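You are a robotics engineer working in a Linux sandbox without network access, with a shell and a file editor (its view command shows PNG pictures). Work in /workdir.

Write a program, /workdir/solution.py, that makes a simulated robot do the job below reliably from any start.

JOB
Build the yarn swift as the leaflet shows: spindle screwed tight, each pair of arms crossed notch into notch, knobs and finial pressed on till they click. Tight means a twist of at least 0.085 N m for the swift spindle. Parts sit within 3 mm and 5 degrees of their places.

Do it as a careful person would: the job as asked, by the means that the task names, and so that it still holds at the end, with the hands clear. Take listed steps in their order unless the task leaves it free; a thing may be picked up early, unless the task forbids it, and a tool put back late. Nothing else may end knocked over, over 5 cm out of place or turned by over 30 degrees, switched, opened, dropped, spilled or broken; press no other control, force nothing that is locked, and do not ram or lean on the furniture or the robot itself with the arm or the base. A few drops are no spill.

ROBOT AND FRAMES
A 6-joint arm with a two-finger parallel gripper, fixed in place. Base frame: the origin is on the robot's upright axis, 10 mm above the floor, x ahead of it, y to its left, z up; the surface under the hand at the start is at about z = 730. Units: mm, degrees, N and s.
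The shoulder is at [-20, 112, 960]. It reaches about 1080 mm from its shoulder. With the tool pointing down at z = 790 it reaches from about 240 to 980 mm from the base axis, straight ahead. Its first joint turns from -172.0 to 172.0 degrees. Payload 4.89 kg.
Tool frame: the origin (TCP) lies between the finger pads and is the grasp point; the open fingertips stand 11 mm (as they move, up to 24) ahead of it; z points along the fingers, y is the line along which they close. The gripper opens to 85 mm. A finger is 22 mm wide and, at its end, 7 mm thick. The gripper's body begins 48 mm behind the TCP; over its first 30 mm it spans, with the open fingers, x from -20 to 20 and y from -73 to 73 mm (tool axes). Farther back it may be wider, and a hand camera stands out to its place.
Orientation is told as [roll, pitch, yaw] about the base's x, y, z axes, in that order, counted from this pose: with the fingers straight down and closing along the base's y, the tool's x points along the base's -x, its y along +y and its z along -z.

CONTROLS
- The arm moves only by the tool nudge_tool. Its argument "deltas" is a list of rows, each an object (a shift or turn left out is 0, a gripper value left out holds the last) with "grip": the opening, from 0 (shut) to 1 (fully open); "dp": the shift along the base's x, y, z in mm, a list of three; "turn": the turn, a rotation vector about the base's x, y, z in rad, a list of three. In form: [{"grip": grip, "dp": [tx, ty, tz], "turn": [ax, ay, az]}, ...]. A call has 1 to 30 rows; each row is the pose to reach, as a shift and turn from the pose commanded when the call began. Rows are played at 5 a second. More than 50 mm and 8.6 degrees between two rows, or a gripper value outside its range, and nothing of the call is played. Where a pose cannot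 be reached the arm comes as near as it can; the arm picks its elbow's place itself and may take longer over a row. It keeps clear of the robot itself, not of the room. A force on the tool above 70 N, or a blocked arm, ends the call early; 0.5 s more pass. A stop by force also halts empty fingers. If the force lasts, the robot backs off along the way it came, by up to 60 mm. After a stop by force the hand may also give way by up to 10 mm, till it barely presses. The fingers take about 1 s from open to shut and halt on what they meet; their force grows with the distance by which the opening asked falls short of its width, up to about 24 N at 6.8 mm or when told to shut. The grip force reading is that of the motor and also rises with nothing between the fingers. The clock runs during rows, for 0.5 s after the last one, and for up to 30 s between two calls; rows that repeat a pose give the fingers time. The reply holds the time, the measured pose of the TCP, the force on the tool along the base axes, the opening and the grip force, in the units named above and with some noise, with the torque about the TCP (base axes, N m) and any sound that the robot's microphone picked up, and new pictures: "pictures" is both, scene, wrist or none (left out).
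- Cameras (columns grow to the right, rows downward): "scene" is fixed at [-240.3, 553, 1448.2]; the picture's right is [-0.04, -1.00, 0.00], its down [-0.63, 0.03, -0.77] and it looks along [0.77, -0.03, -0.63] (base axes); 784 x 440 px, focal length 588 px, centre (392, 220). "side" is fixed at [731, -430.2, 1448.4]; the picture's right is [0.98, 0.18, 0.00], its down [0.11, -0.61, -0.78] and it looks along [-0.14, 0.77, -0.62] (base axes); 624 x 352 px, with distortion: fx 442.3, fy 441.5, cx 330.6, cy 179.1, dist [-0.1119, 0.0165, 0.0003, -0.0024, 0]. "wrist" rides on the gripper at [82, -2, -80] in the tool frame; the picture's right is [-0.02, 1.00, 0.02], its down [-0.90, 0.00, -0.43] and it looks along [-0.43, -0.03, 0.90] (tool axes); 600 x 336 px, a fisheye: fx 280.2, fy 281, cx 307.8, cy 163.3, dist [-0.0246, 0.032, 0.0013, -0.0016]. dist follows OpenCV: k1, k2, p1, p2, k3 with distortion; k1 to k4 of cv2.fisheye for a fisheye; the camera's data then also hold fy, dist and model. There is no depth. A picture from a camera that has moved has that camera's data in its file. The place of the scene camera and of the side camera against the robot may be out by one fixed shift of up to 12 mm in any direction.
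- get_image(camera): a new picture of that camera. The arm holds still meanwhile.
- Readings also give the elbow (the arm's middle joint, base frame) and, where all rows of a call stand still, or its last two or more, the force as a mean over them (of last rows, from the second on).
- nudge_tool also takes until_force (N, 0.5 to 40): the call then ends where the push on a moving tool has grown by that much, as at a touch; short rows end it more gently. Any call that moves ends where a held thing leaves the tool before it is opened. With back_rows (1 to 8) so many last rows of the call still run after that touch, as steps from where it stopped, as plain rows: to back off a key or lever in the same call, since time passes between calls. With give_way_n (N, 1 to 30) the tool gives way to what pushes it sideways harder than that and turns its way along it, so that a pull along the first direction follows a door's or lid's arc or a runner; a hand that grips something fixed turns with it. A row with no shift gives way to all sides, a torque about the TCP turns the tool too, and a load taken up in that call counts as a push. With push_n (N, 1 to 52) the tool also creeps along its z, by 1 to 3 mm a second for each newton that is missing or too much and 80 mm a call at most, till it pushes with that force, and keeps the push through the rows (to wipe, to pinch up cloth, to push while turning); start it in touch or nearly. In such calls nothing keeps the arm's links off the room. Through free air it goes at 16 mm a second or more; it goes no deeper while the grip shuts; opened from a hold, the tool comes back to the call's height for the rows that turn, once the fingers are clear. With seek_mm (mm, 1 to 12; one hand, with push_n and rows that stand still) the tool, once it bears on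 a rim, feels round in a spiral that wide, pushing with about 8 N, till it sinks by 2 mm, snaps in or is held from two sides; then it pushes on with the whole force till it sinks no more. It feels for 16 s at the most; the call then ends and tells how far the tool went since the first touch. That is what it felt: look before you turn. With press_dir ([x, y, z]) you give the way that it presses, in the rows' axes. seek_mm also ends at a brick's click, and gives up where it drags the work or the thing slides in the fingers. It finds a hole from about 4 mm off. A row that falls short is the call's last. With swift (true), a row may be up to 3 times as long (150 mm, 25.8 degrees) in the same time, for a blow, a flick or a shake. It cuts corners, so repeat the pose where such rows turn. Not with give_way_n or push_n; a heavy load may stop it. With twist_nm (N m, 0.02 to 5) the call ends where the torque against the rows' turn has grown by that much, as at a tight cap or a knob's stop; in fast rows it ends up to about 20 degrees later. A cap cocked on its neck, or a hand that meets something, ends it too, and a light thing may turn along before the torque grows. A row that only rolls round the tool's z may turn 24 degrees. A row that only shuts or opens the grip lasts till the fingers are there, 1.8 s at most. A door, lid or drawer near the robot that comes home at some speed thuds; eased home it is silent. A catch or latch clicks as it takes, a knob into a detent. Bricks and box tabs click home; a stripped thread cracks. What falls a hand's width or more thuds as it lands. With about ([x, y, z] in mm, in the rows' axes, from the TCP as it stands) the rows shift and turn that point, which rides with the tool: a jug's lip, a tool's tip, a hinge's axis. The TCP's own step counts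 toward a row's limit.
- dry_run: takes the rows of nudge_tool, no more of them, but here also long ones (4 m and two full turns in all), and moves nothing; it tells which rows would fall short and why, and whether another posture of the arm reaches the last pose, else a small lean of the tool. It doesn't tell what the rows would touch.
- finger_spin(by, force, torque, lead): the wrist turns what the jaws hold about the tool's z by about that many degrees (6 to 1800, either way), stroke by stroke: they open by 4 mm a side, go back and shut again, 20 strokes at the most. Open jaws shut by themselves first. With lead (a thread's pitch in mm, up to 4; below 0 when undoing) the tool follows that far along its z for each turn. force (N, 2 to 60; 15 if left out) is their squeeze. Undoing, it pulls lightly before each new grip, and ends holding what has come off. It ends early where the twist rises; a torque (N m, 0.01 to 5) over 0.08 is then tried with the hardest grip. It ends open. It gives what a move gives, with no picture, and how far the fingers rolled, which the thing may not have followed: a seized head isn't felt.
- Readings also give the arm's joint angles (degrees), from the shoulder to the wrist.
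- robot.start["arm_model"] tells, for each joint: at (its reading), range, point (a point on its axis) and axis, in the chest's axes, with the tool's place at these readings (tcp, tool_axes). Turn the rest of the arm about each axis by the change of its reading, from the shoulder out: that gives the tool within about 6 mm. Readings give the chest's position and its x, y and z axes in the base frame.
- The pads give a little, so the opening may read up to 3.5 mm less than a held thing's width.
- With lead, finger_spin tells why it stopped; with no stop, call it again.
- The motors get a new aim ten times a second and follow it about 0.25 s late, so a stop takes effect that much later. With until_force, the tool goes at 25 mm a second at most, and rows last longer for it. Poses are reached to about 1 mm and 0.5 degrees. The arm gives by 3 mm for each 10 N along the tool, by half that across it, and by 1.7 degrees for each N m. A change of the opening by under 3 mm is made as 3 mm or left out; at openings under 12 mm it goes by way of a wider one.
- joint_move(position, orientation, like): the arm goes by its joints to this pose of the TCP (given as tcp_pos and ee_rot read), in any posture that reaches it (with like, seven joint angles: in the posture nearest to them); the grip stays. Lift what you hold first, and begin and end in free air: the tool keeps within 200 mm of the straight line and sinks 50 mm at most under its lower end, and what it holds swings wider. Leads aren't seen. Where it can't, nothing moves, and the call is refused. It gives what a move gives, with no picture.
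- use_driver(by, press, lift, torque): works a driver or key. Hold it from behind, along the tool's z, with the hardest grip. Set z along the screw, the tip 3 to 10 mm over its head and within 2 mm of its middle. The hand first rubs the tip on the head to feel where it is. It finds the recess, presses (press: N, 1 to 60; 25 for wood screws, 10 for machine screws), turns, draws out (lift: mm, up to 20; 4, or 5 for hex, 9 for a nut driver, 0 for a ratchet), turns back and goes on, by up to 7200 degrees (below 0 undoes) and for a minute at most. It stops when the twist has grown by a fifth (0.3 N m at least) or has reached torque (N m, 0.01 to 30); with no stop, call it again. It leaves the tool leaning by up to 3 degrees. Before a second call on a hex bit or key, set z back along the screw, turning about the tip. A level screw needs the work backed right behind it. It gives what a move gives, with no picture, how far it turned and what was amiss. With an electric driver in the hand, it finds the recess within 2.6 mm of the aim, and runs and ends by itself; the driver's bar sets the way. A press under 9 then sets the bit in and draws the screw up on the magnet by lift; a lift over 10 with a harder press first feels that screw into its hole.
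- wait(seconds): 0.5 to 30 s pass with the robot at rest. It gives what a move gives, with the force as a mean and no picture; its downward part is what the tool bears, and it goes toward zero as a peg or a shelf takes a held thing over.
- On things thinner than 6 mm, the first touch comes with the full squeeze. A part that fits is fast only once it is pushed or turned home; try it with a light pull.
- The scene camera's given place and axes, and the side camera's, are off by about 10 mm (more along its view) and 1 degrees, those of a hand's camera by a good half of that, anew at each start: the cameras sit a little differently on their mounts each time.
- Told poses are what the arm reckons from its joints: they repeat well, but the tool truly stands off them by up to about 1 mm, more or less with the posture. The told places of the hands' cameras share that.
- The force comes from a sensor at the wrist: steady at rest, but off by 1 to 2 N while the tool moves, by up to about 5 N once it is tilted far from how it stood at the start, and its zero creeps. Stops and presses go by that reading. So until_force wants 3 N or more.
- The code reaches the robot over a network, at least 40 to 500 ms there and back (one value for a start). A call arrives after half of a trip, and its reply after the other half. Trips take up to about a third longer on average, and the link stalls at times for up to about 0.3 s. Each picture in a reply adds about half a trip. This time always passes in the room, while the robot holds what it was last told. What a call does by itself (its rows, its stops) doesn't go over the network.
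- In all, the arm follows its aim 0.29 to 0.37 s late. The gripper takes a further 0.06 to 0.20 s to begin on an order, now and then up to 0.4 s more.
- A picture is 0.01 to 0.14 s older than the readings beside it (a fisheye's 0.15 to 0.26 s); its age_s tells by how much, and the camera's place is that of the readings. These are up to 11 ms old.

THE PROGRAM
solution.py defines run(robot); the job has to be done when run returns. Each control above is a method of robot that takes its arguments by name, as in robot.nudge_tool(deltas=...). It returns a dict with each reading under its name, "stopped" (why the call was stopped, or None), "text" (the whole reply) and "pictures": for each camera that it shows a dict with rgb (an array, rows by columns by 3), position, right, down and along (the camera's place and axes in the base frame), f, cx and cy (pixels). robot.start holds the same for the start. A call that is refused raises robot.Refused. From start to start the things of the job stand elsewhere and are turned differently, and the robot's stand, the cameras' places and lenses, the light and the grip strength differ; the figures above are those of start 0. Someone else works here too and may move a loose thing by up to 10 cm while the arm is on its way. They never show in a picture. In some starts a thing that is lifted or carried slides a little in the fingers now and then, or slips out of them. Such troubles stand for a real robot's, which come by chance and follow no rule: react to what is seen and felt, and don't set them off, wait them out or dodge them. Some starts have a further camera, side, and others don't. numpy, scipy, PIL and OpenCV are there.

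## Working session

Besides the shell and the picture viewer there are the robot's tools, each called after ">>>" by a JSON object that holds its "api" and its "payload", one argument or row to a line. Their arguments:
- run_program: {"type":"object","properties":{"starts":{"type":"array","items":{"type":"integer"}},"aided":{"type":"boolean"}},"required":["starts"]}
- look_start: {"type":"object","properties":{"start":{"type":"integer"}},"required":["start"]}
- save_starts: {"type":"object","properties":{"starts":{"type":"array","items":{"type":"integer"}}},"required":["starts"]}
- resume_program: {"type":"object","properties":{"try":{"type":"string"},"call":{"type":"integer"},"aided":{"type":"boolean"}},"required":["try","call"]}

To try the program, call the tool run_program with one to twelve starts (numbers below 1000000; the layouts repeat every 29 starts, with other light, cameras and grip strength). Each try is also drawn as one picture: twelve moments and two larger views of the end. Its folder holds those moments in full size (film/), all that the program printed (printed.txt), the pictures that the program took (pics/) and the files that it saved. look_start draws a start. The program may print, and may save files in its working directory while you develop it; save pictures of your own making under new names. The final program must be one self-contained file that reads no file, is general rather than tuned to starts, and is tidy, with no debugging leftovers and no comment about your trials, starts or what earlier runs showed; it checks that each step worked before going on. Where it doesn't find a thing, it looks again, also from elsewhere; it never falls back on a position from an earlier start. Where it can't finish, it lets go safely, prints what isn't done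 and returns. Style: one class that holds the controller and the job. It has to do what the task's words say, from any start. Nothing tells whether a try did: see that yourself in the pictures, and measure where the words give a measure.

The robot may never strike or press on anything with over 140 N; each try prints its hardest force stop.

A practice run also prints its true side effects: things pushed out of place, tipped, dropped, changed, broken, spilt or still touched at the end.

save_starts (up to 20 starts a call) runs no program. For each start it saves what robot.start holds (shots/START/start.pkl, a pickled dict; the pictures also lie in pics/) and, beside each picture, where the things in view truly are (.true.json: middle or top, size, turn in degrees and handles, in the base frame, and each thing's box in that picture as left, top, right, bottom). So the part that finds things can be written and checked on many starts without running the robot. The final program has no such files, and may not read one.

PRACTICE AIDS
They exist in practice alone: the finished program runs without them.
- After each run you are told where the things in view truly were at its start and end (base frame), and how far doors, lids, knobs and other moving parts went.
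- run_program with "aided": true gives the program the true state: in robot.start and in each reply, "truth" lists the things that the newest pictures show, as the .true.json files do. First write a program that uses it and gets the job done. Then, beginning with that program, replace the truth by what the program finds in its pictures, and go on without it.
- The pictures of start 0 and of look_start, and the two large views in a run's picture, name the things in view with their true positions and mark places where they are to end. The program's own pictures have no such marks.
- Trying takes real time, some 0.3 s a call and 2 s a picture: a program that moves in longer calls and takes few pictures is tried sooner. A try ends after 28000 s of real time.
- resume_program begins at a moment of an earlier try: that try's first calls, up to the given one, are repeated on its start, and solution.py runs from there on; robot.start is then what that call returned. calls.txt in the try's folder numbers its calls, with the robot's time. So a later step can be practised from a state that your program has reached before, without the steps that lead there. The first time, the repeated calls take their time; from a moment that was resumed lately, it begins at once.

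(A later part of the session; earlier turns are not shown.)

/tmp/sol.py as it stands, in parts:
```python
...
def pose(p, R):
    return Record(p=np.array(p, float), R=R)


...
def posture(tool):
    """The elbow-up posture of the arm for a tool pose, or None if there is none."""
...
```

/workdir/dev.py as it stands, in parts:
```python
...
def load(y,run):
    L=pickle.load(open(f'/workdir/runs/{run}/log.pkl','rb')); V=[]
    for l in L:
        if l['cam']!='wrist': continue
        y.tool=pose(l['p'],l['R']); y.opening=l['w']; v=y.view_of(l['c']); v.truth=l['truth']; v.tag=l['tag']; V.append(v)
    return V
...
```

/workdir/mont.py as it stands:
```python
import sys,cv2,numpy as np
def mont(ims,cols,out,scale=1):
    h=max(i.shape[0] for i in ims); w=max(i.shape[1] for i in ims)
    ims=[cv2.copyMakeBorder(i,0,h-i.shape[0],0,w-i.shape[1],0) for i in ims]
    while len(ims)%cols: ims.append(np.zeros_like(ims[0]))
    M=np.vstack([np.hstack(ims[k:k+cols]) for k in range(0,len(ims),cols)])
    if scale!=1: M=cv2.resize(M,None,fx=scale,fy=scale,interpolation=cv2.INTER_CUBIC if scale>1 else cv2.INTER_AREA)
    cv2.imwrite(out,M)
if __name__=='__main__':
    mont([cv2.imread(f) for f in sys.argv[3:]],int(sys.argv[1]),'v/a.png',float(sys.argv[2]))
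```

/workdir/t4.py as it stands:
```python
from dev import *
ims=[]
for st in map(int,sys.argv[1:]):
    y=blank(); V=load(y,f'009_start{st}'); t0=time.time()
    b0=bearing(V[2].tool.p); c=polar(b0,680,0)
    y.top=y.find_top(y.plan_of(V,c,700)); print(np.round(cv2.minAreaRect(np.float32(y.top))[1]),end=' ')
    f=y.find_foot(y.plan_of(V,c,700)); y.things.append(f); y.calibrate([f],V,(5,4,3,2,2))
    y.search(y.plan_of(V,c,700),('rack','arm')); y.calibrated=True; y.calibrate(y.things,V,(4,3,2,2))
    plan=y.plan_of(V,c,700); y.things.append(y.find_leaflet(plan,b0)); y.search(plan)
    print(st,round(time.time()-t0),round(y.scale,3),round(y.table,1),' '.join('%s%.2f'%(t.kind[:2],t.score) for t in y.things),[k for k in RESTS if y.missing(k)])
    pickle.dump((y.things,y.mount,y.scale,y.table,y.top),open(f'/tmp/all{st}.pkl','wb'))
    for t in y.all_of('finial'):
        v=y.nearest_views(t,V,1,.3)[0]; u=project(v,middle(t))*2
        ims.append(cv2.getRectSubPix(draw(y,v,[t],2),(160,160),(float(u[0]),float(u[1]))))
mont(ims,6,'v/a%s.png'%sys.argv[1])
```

```bash
cd /workdir && sed -n '/^def run/,$p' runs/007_start0/solution.py; cut -c1-420 runs/007_start0/printed.txt | grep -v TRUE | tail -32; grep -v TRUE runs/005_start0/printed.txt | tail -9 | cut -c1-600; grep -v TRUE runs/008_start0/printed.txt | head -8 | cut -c1-500
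```

```text
def run(robot):
    b=B(robot)
    def F(tag):
        o=b.take(robot.wait(seconds=0.5)); print(tag,o['tcp_pos'],o['ee_rot'],o['mean force'],o['wrist_torque'],o['width'])
    F('s'); b.sync()
    b.go([500,300,1050]); print('fast',b.p); F('later'); F('later')
    for d in [0.3]*6+[-0.3]*6+[2,2,-2,-2,0,0]:
        b.by([d,0,0]); print(d,(b.p-b.cp).round(1),b.o['ee_rot'],end='; ')
    print()
    def lower(base,z,**kw):
        o=b.by([0,0,z-b.at(base)[2]-2],step=3,until_force=6,**kw); print('at',b.at(base),'want',z); F('F')
    for c,yaw,to,z in (([864,273,730],57,45,923.5),([890,157,730],28,-45,923.5)):
        c=np.array(c); R=ori(yaw); g=c-rz(yaw)@[35,0,0]+UP*26
        b.over(g+UP*60,R,z=1000); b.grip(44); b.aim([0,0,0],g,R); b.grip(0); base=b.local(c); base[1]=0; F('grip')
        R=ori(to); b.over(FOOT+UP*255-R@base,R,z=1025); b.aim(base,FOOT+UP*243,R); b.pic('arm')
        lower(base,z); b.grip(44); b.by([0,0,60]); b.pic(); b.tr('arm')
    def press(base,n):
        for f in (5,10,15,20,30,40)[:n]:
            o=b.by([0,0,-25],step=1,until_force=f,show='press%d'%f); print('at',b.at(base))
            if 'click' in o['text']: break
        print(o.keys()); F('F'); b.pic('pressed'); b.tr('knob')
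    for c,h in (([376.14,697.64,730],45),([535.96,634.14,730],135)):
        c=np.array(c); R=ori(50); g=c+UP*28
        b.over(g+UP*60,R,z=1020); b.grip(35); b.aim([0,0,0],g,R); b.grip(0); base=b.local(c); base[1]=0; F('grip')
        t=FOOT+rz(h)@[121.8*S,0,0]; R=ori(h+180 if h>90 else h-90)
        b.over(t+UP*260-R@base,R); b.aim(base,t+UP*227,R); b.pic('knob')
        press(base,6); b.grip(35); b.by([0,0,60]); b.pic(); b.tr('knob'); b.tr('arm'); b.tr('foot')
    c=np.array([604.1,183.6,730]); R=ori(0); g=c+UP*25.5
    b.over(g+UP*60,R); b.grip(50); b.aim([0,0,0],g,R); b.grip(0); base=b.local(c); base[1]=0; F('grip')
    b.over(FOOT+UP*250-R@base,R); b.aim(base,FOOT+UP*243,R); b.pic('collar')
    lower(base,941.7); b.grip(50); b.by([0,0,60]); b.pic(); b.tr('collar')
    p0=np.array([525.01,728.45,743.6]); a=np.array([-0.958,0.286,0])
    R=ori(163.4,45); g=p0+a*12; pt=np.array([-3,0,15.])
    b.over(g-R@pt+UP*60,R,z=1020); b.grip(44)
    b.aim(pt,g,R); b.grip(0); F('grip'); base=b.local(p0); base[1]=0
    R=ori(0,-45); b.over(FOOT+UP*260-R@base,R); b.aim(base,FOOT+UP*243,R); b.pic('finial')
    press(base,6); b.grip(44); b.by([0,0,60]); b.pic('end')
    b.save()
press15 time: 717.6 | tcp_pos: [531.4, 498.0, 963.5] | ee_rot: [0.5, 0.1, -45.4] | contact_force: [0.3, 1.2, 5.9] | wrist_torque: [-0.07, 0.19, 0.01] | width: 18.8 | grasp_force: 23.8 | stops so far: 1, the hardest at 88 N | stopped in row 21: the force on the tool changed by as much as was asked; the commanded pose now lies on the row's line, as far along as the tool got
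at [531.06 498.71 934.71]
press20 time: 721.9 | tcp_pos: [531.7, 498.2, 960.7] | ee_rot: [0.5, 0.0, -45.3] | contact_force: [1.0, 0.9, 7.5] | wrist_torque: [-0.07, 0.28, 0.02] | width: 18.8 | grasp_force: 23.6 | stops so far: 1, the hardest at 88 N | stopped in row 18: the force on the tool changed by as much as was asked; the commanded pose now lies on the row's line, as far along as the tool got
at [531.39 498.87 931.91]
press30 time: 726.6 | tcp_pos: [531.8, 498.5, 960.5] | ee_rot: [0.8, -0.2, -45.5] | contact_force: [-0.4, 2.1, 9.1] | wrist_torque: [-0.17, 0.23, 0.01] | width: 18.8 | grasp_force: 23.4 | stops so far: 1, the hardest at 88 N | stopped in row 20: the force on the tool changed by as much as was asked; the commanded pose now lies on the row's line, as far along as the tool got
at [531.67 499.21 931.7 ]
press40 time: 732.4 | tcp_pos: [532.7, 499.4, 955.8] | ee_rot: [0.7, -0.6, -45.6] | contact_force: [-2.0, 2.5, 47.1] | wrist_torque: [-0.67, 0.33, -0.12] | width: 18.8 | grasp_force: 23.4 | stops so far: 1, the hardest at 88 N
at [532.68 499.93 927.  ]
dict_keys(['stopped', 'text', 'time', 'tcp_pos', 'ee_rot', 'contact_force', 'wrist_torque', 'width', 'grasp_force', 'joint angles', 'elbow', "joints allow a turn about the tool's z of", 'chest position', 'chest axes', 'stops so far', 'truth', 'pictures'])
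F [532.7, 499.4, 955.5] [0.6, -0.6, -45.5] [-1.81, 2.48, 46.72] [-0.7, 0.38, -0.11] 18.8
aim 3 [-0.5 -0.7  3.3] [-0.3  0.1  0.3]
grip [604.1, 183.3, 753.4] [-0.6, 0.0, 0.4] [0.91, 1.62, 3.65] [-0.01, 0.18, 0.02] 34.4
aim 1 [-0.12  0.    3.89] [-0.5  0.2  0.4]
at [618.26 410.94 940.91] want 941.7
F [618.3, 411.1, 964.3] [-0.4, 0.1, 0.4] [0.92, 0.63, 3.24] [0.02, 0.11, 0.02] 34.4
aim 2 [-0.13 -0.17  3.17] [-0.04 -0.4   0.57]
grip [504.9, 734.3, 754.3] [-0.1, 45.5, 163.8] [1.55, -1.26, 4.86] [0.1, 0.29, 0.09] 28.3
aim 1 [-0.05  0.08  3.97] [-0.64  0.1  -0.24]
press5 time: 799.4 | tcp_pos: [607.8, 411.1, 977.9] | ee_rot: [-0.8, -44.9, 0.4] | contact_force: [2.5, 0.3, 1.7] | wrist_torque: [0.09, 0.32, 0.1] | width: 28.3 | grasp_force: 24.2 | stops so far: 1, the hardest at 88 N | stopped in row 17: the force on the tool changed by as much as was asked; the commanded pose now lies on the row's line, as far along as the tool got
at [618.65 410.86 957.03]
press10 time: 801.5 | tcp_pos: [607.7, 411.0, 977.8] | ee_rot: [-0.5, -44.9, 0.1] | contact_force: [2.9, -0.5, 1.3] | wrist_torque: [0.14, 0.27, 0.16] | width: 28.3 | grasp_force: 23.4 | stops so far: 1, the hardest at 88 N | stopped in row 7: the force on the tool changed by as much as was asked; the commanded pose now lies on the row's line, as far along as the tool got
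at [618.55 410.82 956.93]
press15 time: 804.0 | tcp_pos: [607.6, 411.1, 977.7] | ee_rot: [-0.5, -44.9, 0.1] | contact_force: [3.2, -0.7, 1.7] | wrist_torque: [0.16, 0.22, 0.17] | width: 28.3 | grasp_force: 24.0 | stops so far: 1, the hardest at 88 N | stopped in row 10: the force on the tool changed by as much as was asked; the commanded pose now lies on the row's line, as far along as the tool got
at [618.45 410.92 956.83]
press20 time: 806.9 | tcp_pos: [607.5, 411.0, 977.6] | ee_rot: [-0.3, -45.2, -0.1] | contact_force: [3.3, -1.1, 2.1] | wrist_torque: [0.18, 0.28, 0.21] | width: 28.3 | grasp_force: 23.7 | stops so far: 1, the hardest at 88 N | stopped in row 11: the force on the tool changed by as much as was asked; the commanded pose now lies on the row's line, as far along as the tool got
at [618.45 410.86 956.79]
press30 time: 810.5 | tcp_pos: [607.3, 411.1, 977.6] | ee_rot: [-0.2, -45.5, -0.2] | contact_force: [2.6, -0.6, 2.7] | wrist_torque: [0.11, 0.25, 0.13] | width: 28.0 | grasp_force: 23.7 | stops so far: 1, the hardest at 88 N | stopped in row 15: the force on the tool changed by as much as was asked; the commanded pose now lies on the row's line, as far along as the tool got
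at [618.36 410.98 956.85]
press40 time: 815.8 | tcp_pos: [607.3, 411.6, 977.4] | ee_rot: [-0.1, -46.5, -0.5] | contact_force: [1.6, -2.9, 4.0] | wrist_torque: [0.07, 0.29, 0.13] | width: 28.0 | grasp_force: 23.8 | stops so far: 1, the hardest at 88 N | stopped in row 24: the force on the tool changed by as much as was asked; the commanded pose now lies on the row's line, as far along as the tool got
at [618.72 411.46 956.84]
dict_keys(['stopped', 'text', 'time', 'tcp_pos', 'ee_rot', 'contact_force', 'wrist_torque', 'width', 'grasp_force', 'joint angles', 'elbow', "joints allow a turn about the tool's z of", 'chest position', 'chest axes', 'stops so far', 'stopped in row 24', 'truth', 'pictures'])
F [607.8, 411.8, 977.4] [0.0, -46.5, -0.6] [2.03, -2.72, 3.89] [0.09, 0.25, 0.14] 28.0
grip time: 50.0 | tcp_pos: [500.3, 249.8, 917.9] | ee_rot: [0.3, 0.2, 30.2] | contact_force: [0.9, -0.5, 0.1] | mean force: [0.78, -0.3, -0.02] | wrist_torque: [0.04, 0.12, 0.01] | width: 14.0 | grasp_force: 23.6
aim 1 [0.07 0.04 0.3 ] [0.16 0.32 0.2 ]
wait time: 55.8 | tcp_pos: [618.3, 410.5, 969.6] | ee_rot: [0.3, 0.2, 30.2] | contact_force: [-0.1, -0.4, -3.6] | mean force: [-0.02, -0.28, -3.64] | wrist_torque: [0.05, -0.01, 0.0] | width: 14.0 | grasp_force: 23.4
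down time: 58.9 | tcp_pos: [618.4, 410.9, 961.6] | ee_rot: [0.2, 0.1, 30.2] | contact_force: [0.0, 0.3, -1.8] | wrist_torque: [0.07, 0.0, 0.03] | width: 14.0 | grasp_force: 23.9 | stopped in row 12: the force on the tool changed by as much as was asked; the commanded pose now lies on the row's line, as far along as the tool got
[618.78 411.14 773.7 ]
wait time: 60.0 | tcp_pos: [618.4, 410.8, 961.6] | ee_rot: [0.3, 0.1, 30.2] | contact_force: [0.4, 2.4, -2.4] | mean force: [0.03, 1.71, -2.41] | wrist_torque: [0.06, 0.0, 0.02] | width: 14.0 | grasp_force: 24.1
spin time: 124.5 | tcp_pos: [618.6, 411.0, 958.6] | ee_rot: [0.0, 0.4, -129.2] | contact_force: [0.5, 0.7, 0.1] | mean force: [0.62, 0.65, 0.05] | wrist_torque: [-0.08, 0.07, 0.02] | width: 22.7 | grasp_force: 0.1 | fingers rolled: 1060.0 | strokes: 7
spin time: 186.7 | tcp_pos: [618.1, 411.0, 956.6] | ee_rot: [0.4, 0.0, -129.1] | contact_force: [1.1, 0.1, -0.2] | mean force: [1.06, 0.22, -0.25] | wrist_torque: [-0.01, 0.15, 0.01] | width: 22.7 | grasp_force: 0.1 | fingers rolled: 900.0 | strokes: 6
spin time: 223.6 | tcp_pos: [618.3, 411.0, 955.3] | ee_rot: [0.2, -0.5, -59.6] | contact_force: [0.8, -0.4, 0.5] | mean force: [1.02, -0.39, 0.38] | wrist_torque: [0.07, 0.11, 0.0] | width: 22.7 | grasp_force: 0.1 | fingers rolled: 303.0 | strokes: 4 | stopped: the twist at the wrist rose to the torque asked for
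s [607.6, 411.6, 1035.7] [0.0, -46.4, -0.6] [2.34, -0.12, -0.26] [0.09, 0.3, 0.1] 44.5
touch time: 829.5 | tcp_pos: [618.8, 411.0, 1018.6] | ee_rot: [0.1, 0.0, -0.1] | contact_force: [1.6, -0.2, 0.9] | wrist_torque: [0.04, 0.23, 0.03] | width: 0.0 | grasp_force: 18.1 | stops so far: 1, the hardest at 88 N | stopped in row 9: the force on the tool changed by as much as was asked; the commanded pose now lies on the row's line, as far along as the tool got
push10 time: 831.9 | tcp_pos: [619.1, 411.1, 1018.4] | ee_rot: [0.2, -0.2, -0.1] | contact_force: [0.8, -0.6, 9.9] | mean force: [0.9, -0.51, 8.77] | wrist_torque: [0.06, 0.23, 0.04] | width: 0.0 | grasp_force: 14.2 | stops so far: 1, the hardest at 88 N
push15 time: 834.3 | tcp_pos: [619.2, 411.2, 1018.2] | ee_rot: [0.3, -0.3, -0.1] | contact_force: [0.8, 0.2, 13.9] | mean force: [1.04, 0.0, 14.07] | wrist_torque: [-0.01, 0.21, 0.04] | width: 0.0 | grasp_force: 14.6 | stops so far: 1, the hardest at 88 N
push20 time: 836.6 | tcp_pos: [618.8, 411.2, 1017.1] | ee_rot: [0.3, -0.3, -0.1] | contact_force: [-1.5, -0.2, 20.4] | mean force: [-0.61, -0.16, 18.94] | wrist_torque: [-0.14, 0.18, 0.03] | width: 0.0 | grasp_force: 14.0 | heard: snap | stops so far: 1, the hardest at 88 N
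after [618.8, 411.2, 1017.1] [0.3, -0.3, -0.1] [-1.42, -0.26, 20.26] [-0.12, 0.18, 0.04] 0.0
[-0.6  0.  -9.9]
False time: 845.1 | tcp_pos: [435.5, 349.1, 890.6] | ee_rot: [-0.9, 36.8, -6.7] | contact_force: [1.6, 2.3, 0.5] | wrist_torque: [-0.32, 0.1, 0.19] | width: 85.1 | grasp_force: 0.1 | heard: pop, pop, thud | stops so far: 2, the hardest at 120 N | stopped in row 6: the force on the tool passed its limit at 120 N (the readings are from after the stop); the commanded pose is now the measured one
```

```bash
cd /workdir && cat > t3.py <<'E'
from dev import *
for run in ('004_start0','005_start0','007_start0','009_start3'):
    L=pickle.load(open(f'runs/{run}/log.pkl','rb'))
    for l in L[::5]:
        P=posture(pose(l['p'],l['R']))
        print(np.round(l['q']), None if P is None else np.round([P.pan,P.bend,P.roll]))
E
python3 t3.py
```

```text
[ 59.   9.   0.  95.  82.  56. -35.] [ 59.  95. -35.]
[59.  9.  0. 94. 82. 56. 55.] [59. 94. 55.]
[ 19.  36.   0.  88. 121.  75.  79.] [19. 88. 79.]
[ 35.  35.   0. 115. 180. 109.  29.] [ 35. 115.  29.]
[ 60.  28.   0. 111. 139. 105. -90.] [ 60. 111. -90.]
[ 18.  13.   0. 147. 166.  71. -71.] None
[12. 60.  0. 47. 98. 78. 52.] [12. 47. 52.]
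[ 18.  41.   0.  94. 145. 107.  57.] [18. 94. 57.]
[ 38.  11.   0. 113. 126.  85. -72.] [ 38. 113. -72.]
[ 55.  31.   0.  91. 134.  98.  34.] [55. 91. 34.]
[56. 49.  0. 62. 66. 97. -7.] [56. 62. -7.]
[ 25.  30.   0.  79. 109.  90.  -5.] [25. 79. -5.]
[ 24.  23.   0.  83. 106.  90. -21.] [ 24.  83. -21.]
[28. 48.  0. 48. 96. 90. 73.] [28. 48. 73.]
[ 25.  28.   0.  76. 104.  90.  25.] [25. 76. 25.]
[-73.   3.   0. 101.  93.  93. -14.] [-73. 101. -14.]
[ 13.  25.   0.  73.  86.  92. -11.] [ 13.  73. -11.]
[-57.  25.   0.  73.  87.  92. -11.] [-57.  73. -11.]
[-28.  42.   0.  48.  90.  90.  -9.] [-28.  48.  -9.]
```

```bash
cd /workdir && python3 - <<'E'
import pickle
s=pickle.load(open('shots/1/start.pkl','rb'))
print([ (j.get('range')) for j in s['arm_model']['joints']] if 'joints' in s['arm_model'] else s['arm_model'])
print(s["joints allow a turn about the tool's z of"] if "joints allow a turn about the tool's z of" in s else list(s))
import numpy as np
for k in range(0,29,2):
    s=pickle.load(open(f'shots/{k}/start.pkl','rb')); print(s['tcp_pos'],s['ee_rot'],s['joint angles'][-1],s['width'],end=' | ')
E
```

```text
{'at': [56.33, 4.03, 0.0, 105.34, 109.31, 90.02, 56.3], 'range': [[-170.0, 170.0], [-95.0, 112.0], [0.0, 0.0], [2.0, 164.0], [-66.0, 273.0], [-170.0, 170.0], [-175.0, 175.0]], 'point': [[60.0, 0.0, 0.0], [-54.9, 76.5, 0.0], [-54.9, 76.5, 0.0], [70.7, 28.7, 424.0], [275.7, 336.5, 294.0], [170.0, 406.9, 294.0], [225.5, 490.1, 193.9]], 'axis': [[0.0, 0.0, 1.0], [-0.8323, 0.5544, 0.0], [0.0, 0.0, 0.0], [-0.8323, 0.5544, 0.0], [0.8323, -0.5544, 0.0], [-0.5544, -0.8323, 0.0009], [-0.0003, -0.0009, -1.0]], 'slides': [False, False, False, False, False, False, False], 'tcp': [225.4, 489.9, 51.9], 'tool_axes': [[-1.0, -0.0005, 0.0003], [-0.0005, 1.0, -0.0009], [-0.0003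, -0.0009, -1.0]]}
['stopped', 'text', 'time', 'tcp_pos', 'ee_rot', 'contact_force', 'wrist_torque', 'width', 'grasp_force', 'joint angles', 'elbow', 'chest position', 'chest axes', 'pictures', 'arm_model']
[387.6, 398.5, 1076.7] [0.0, 0.0, -0.1] 35.6 85.1 | [525.0, 362.1, 1010.5] [0.0, 0.1, 0.0] 24.8 85.2 | [8.8, 552.4, 1054.2] [0.0, 0.0, 0.0] 81.4 85.3 | [261.2, 589.5, 1044.8] [0.0, 0.0, 0.0] 58.7 85.3 | [477.3, 342.9, 1006.3] [0.0, 0.1, -0.1] 25.2 85.2 | [475.0, 390.6, 1060.9] [0.0, 0.1, 0.0] 29.7 85.1 | [373.6, 364.5, 1091.8] [0.0, 0.0, 0.0] 33.1 85.3 | [452.3, -174.2, 1017.3] [0.1, 0.0, 0.1] -42.2 85.1 | [290.5, 385.3, 998.9] [0.0, -0.1, 0.0] 41.7 85.1 | [391.7, 462.5, 994.6] [0.0, 0.0, 0.0] 40.7 85.2 | [228.9, 413.0, 1049.8] [0.0, 0.0, 0.0] 50.3 85.2 | [11.9, 438.6, 1056.0] [0.0, 0.0, 0.0] 78.6 85.3 | [409.6, 176.9, 1043.7] [0.0, 0.0, 0.0] 6.7 85.0 | [455.8, 267.2, 1009.5] [0.0, 0.1, 0.0] 17.7 85.2 | [543.5, 137.2, 984.1] [0.0, -0.1, 0.1] 0.3 85.1 | 
```

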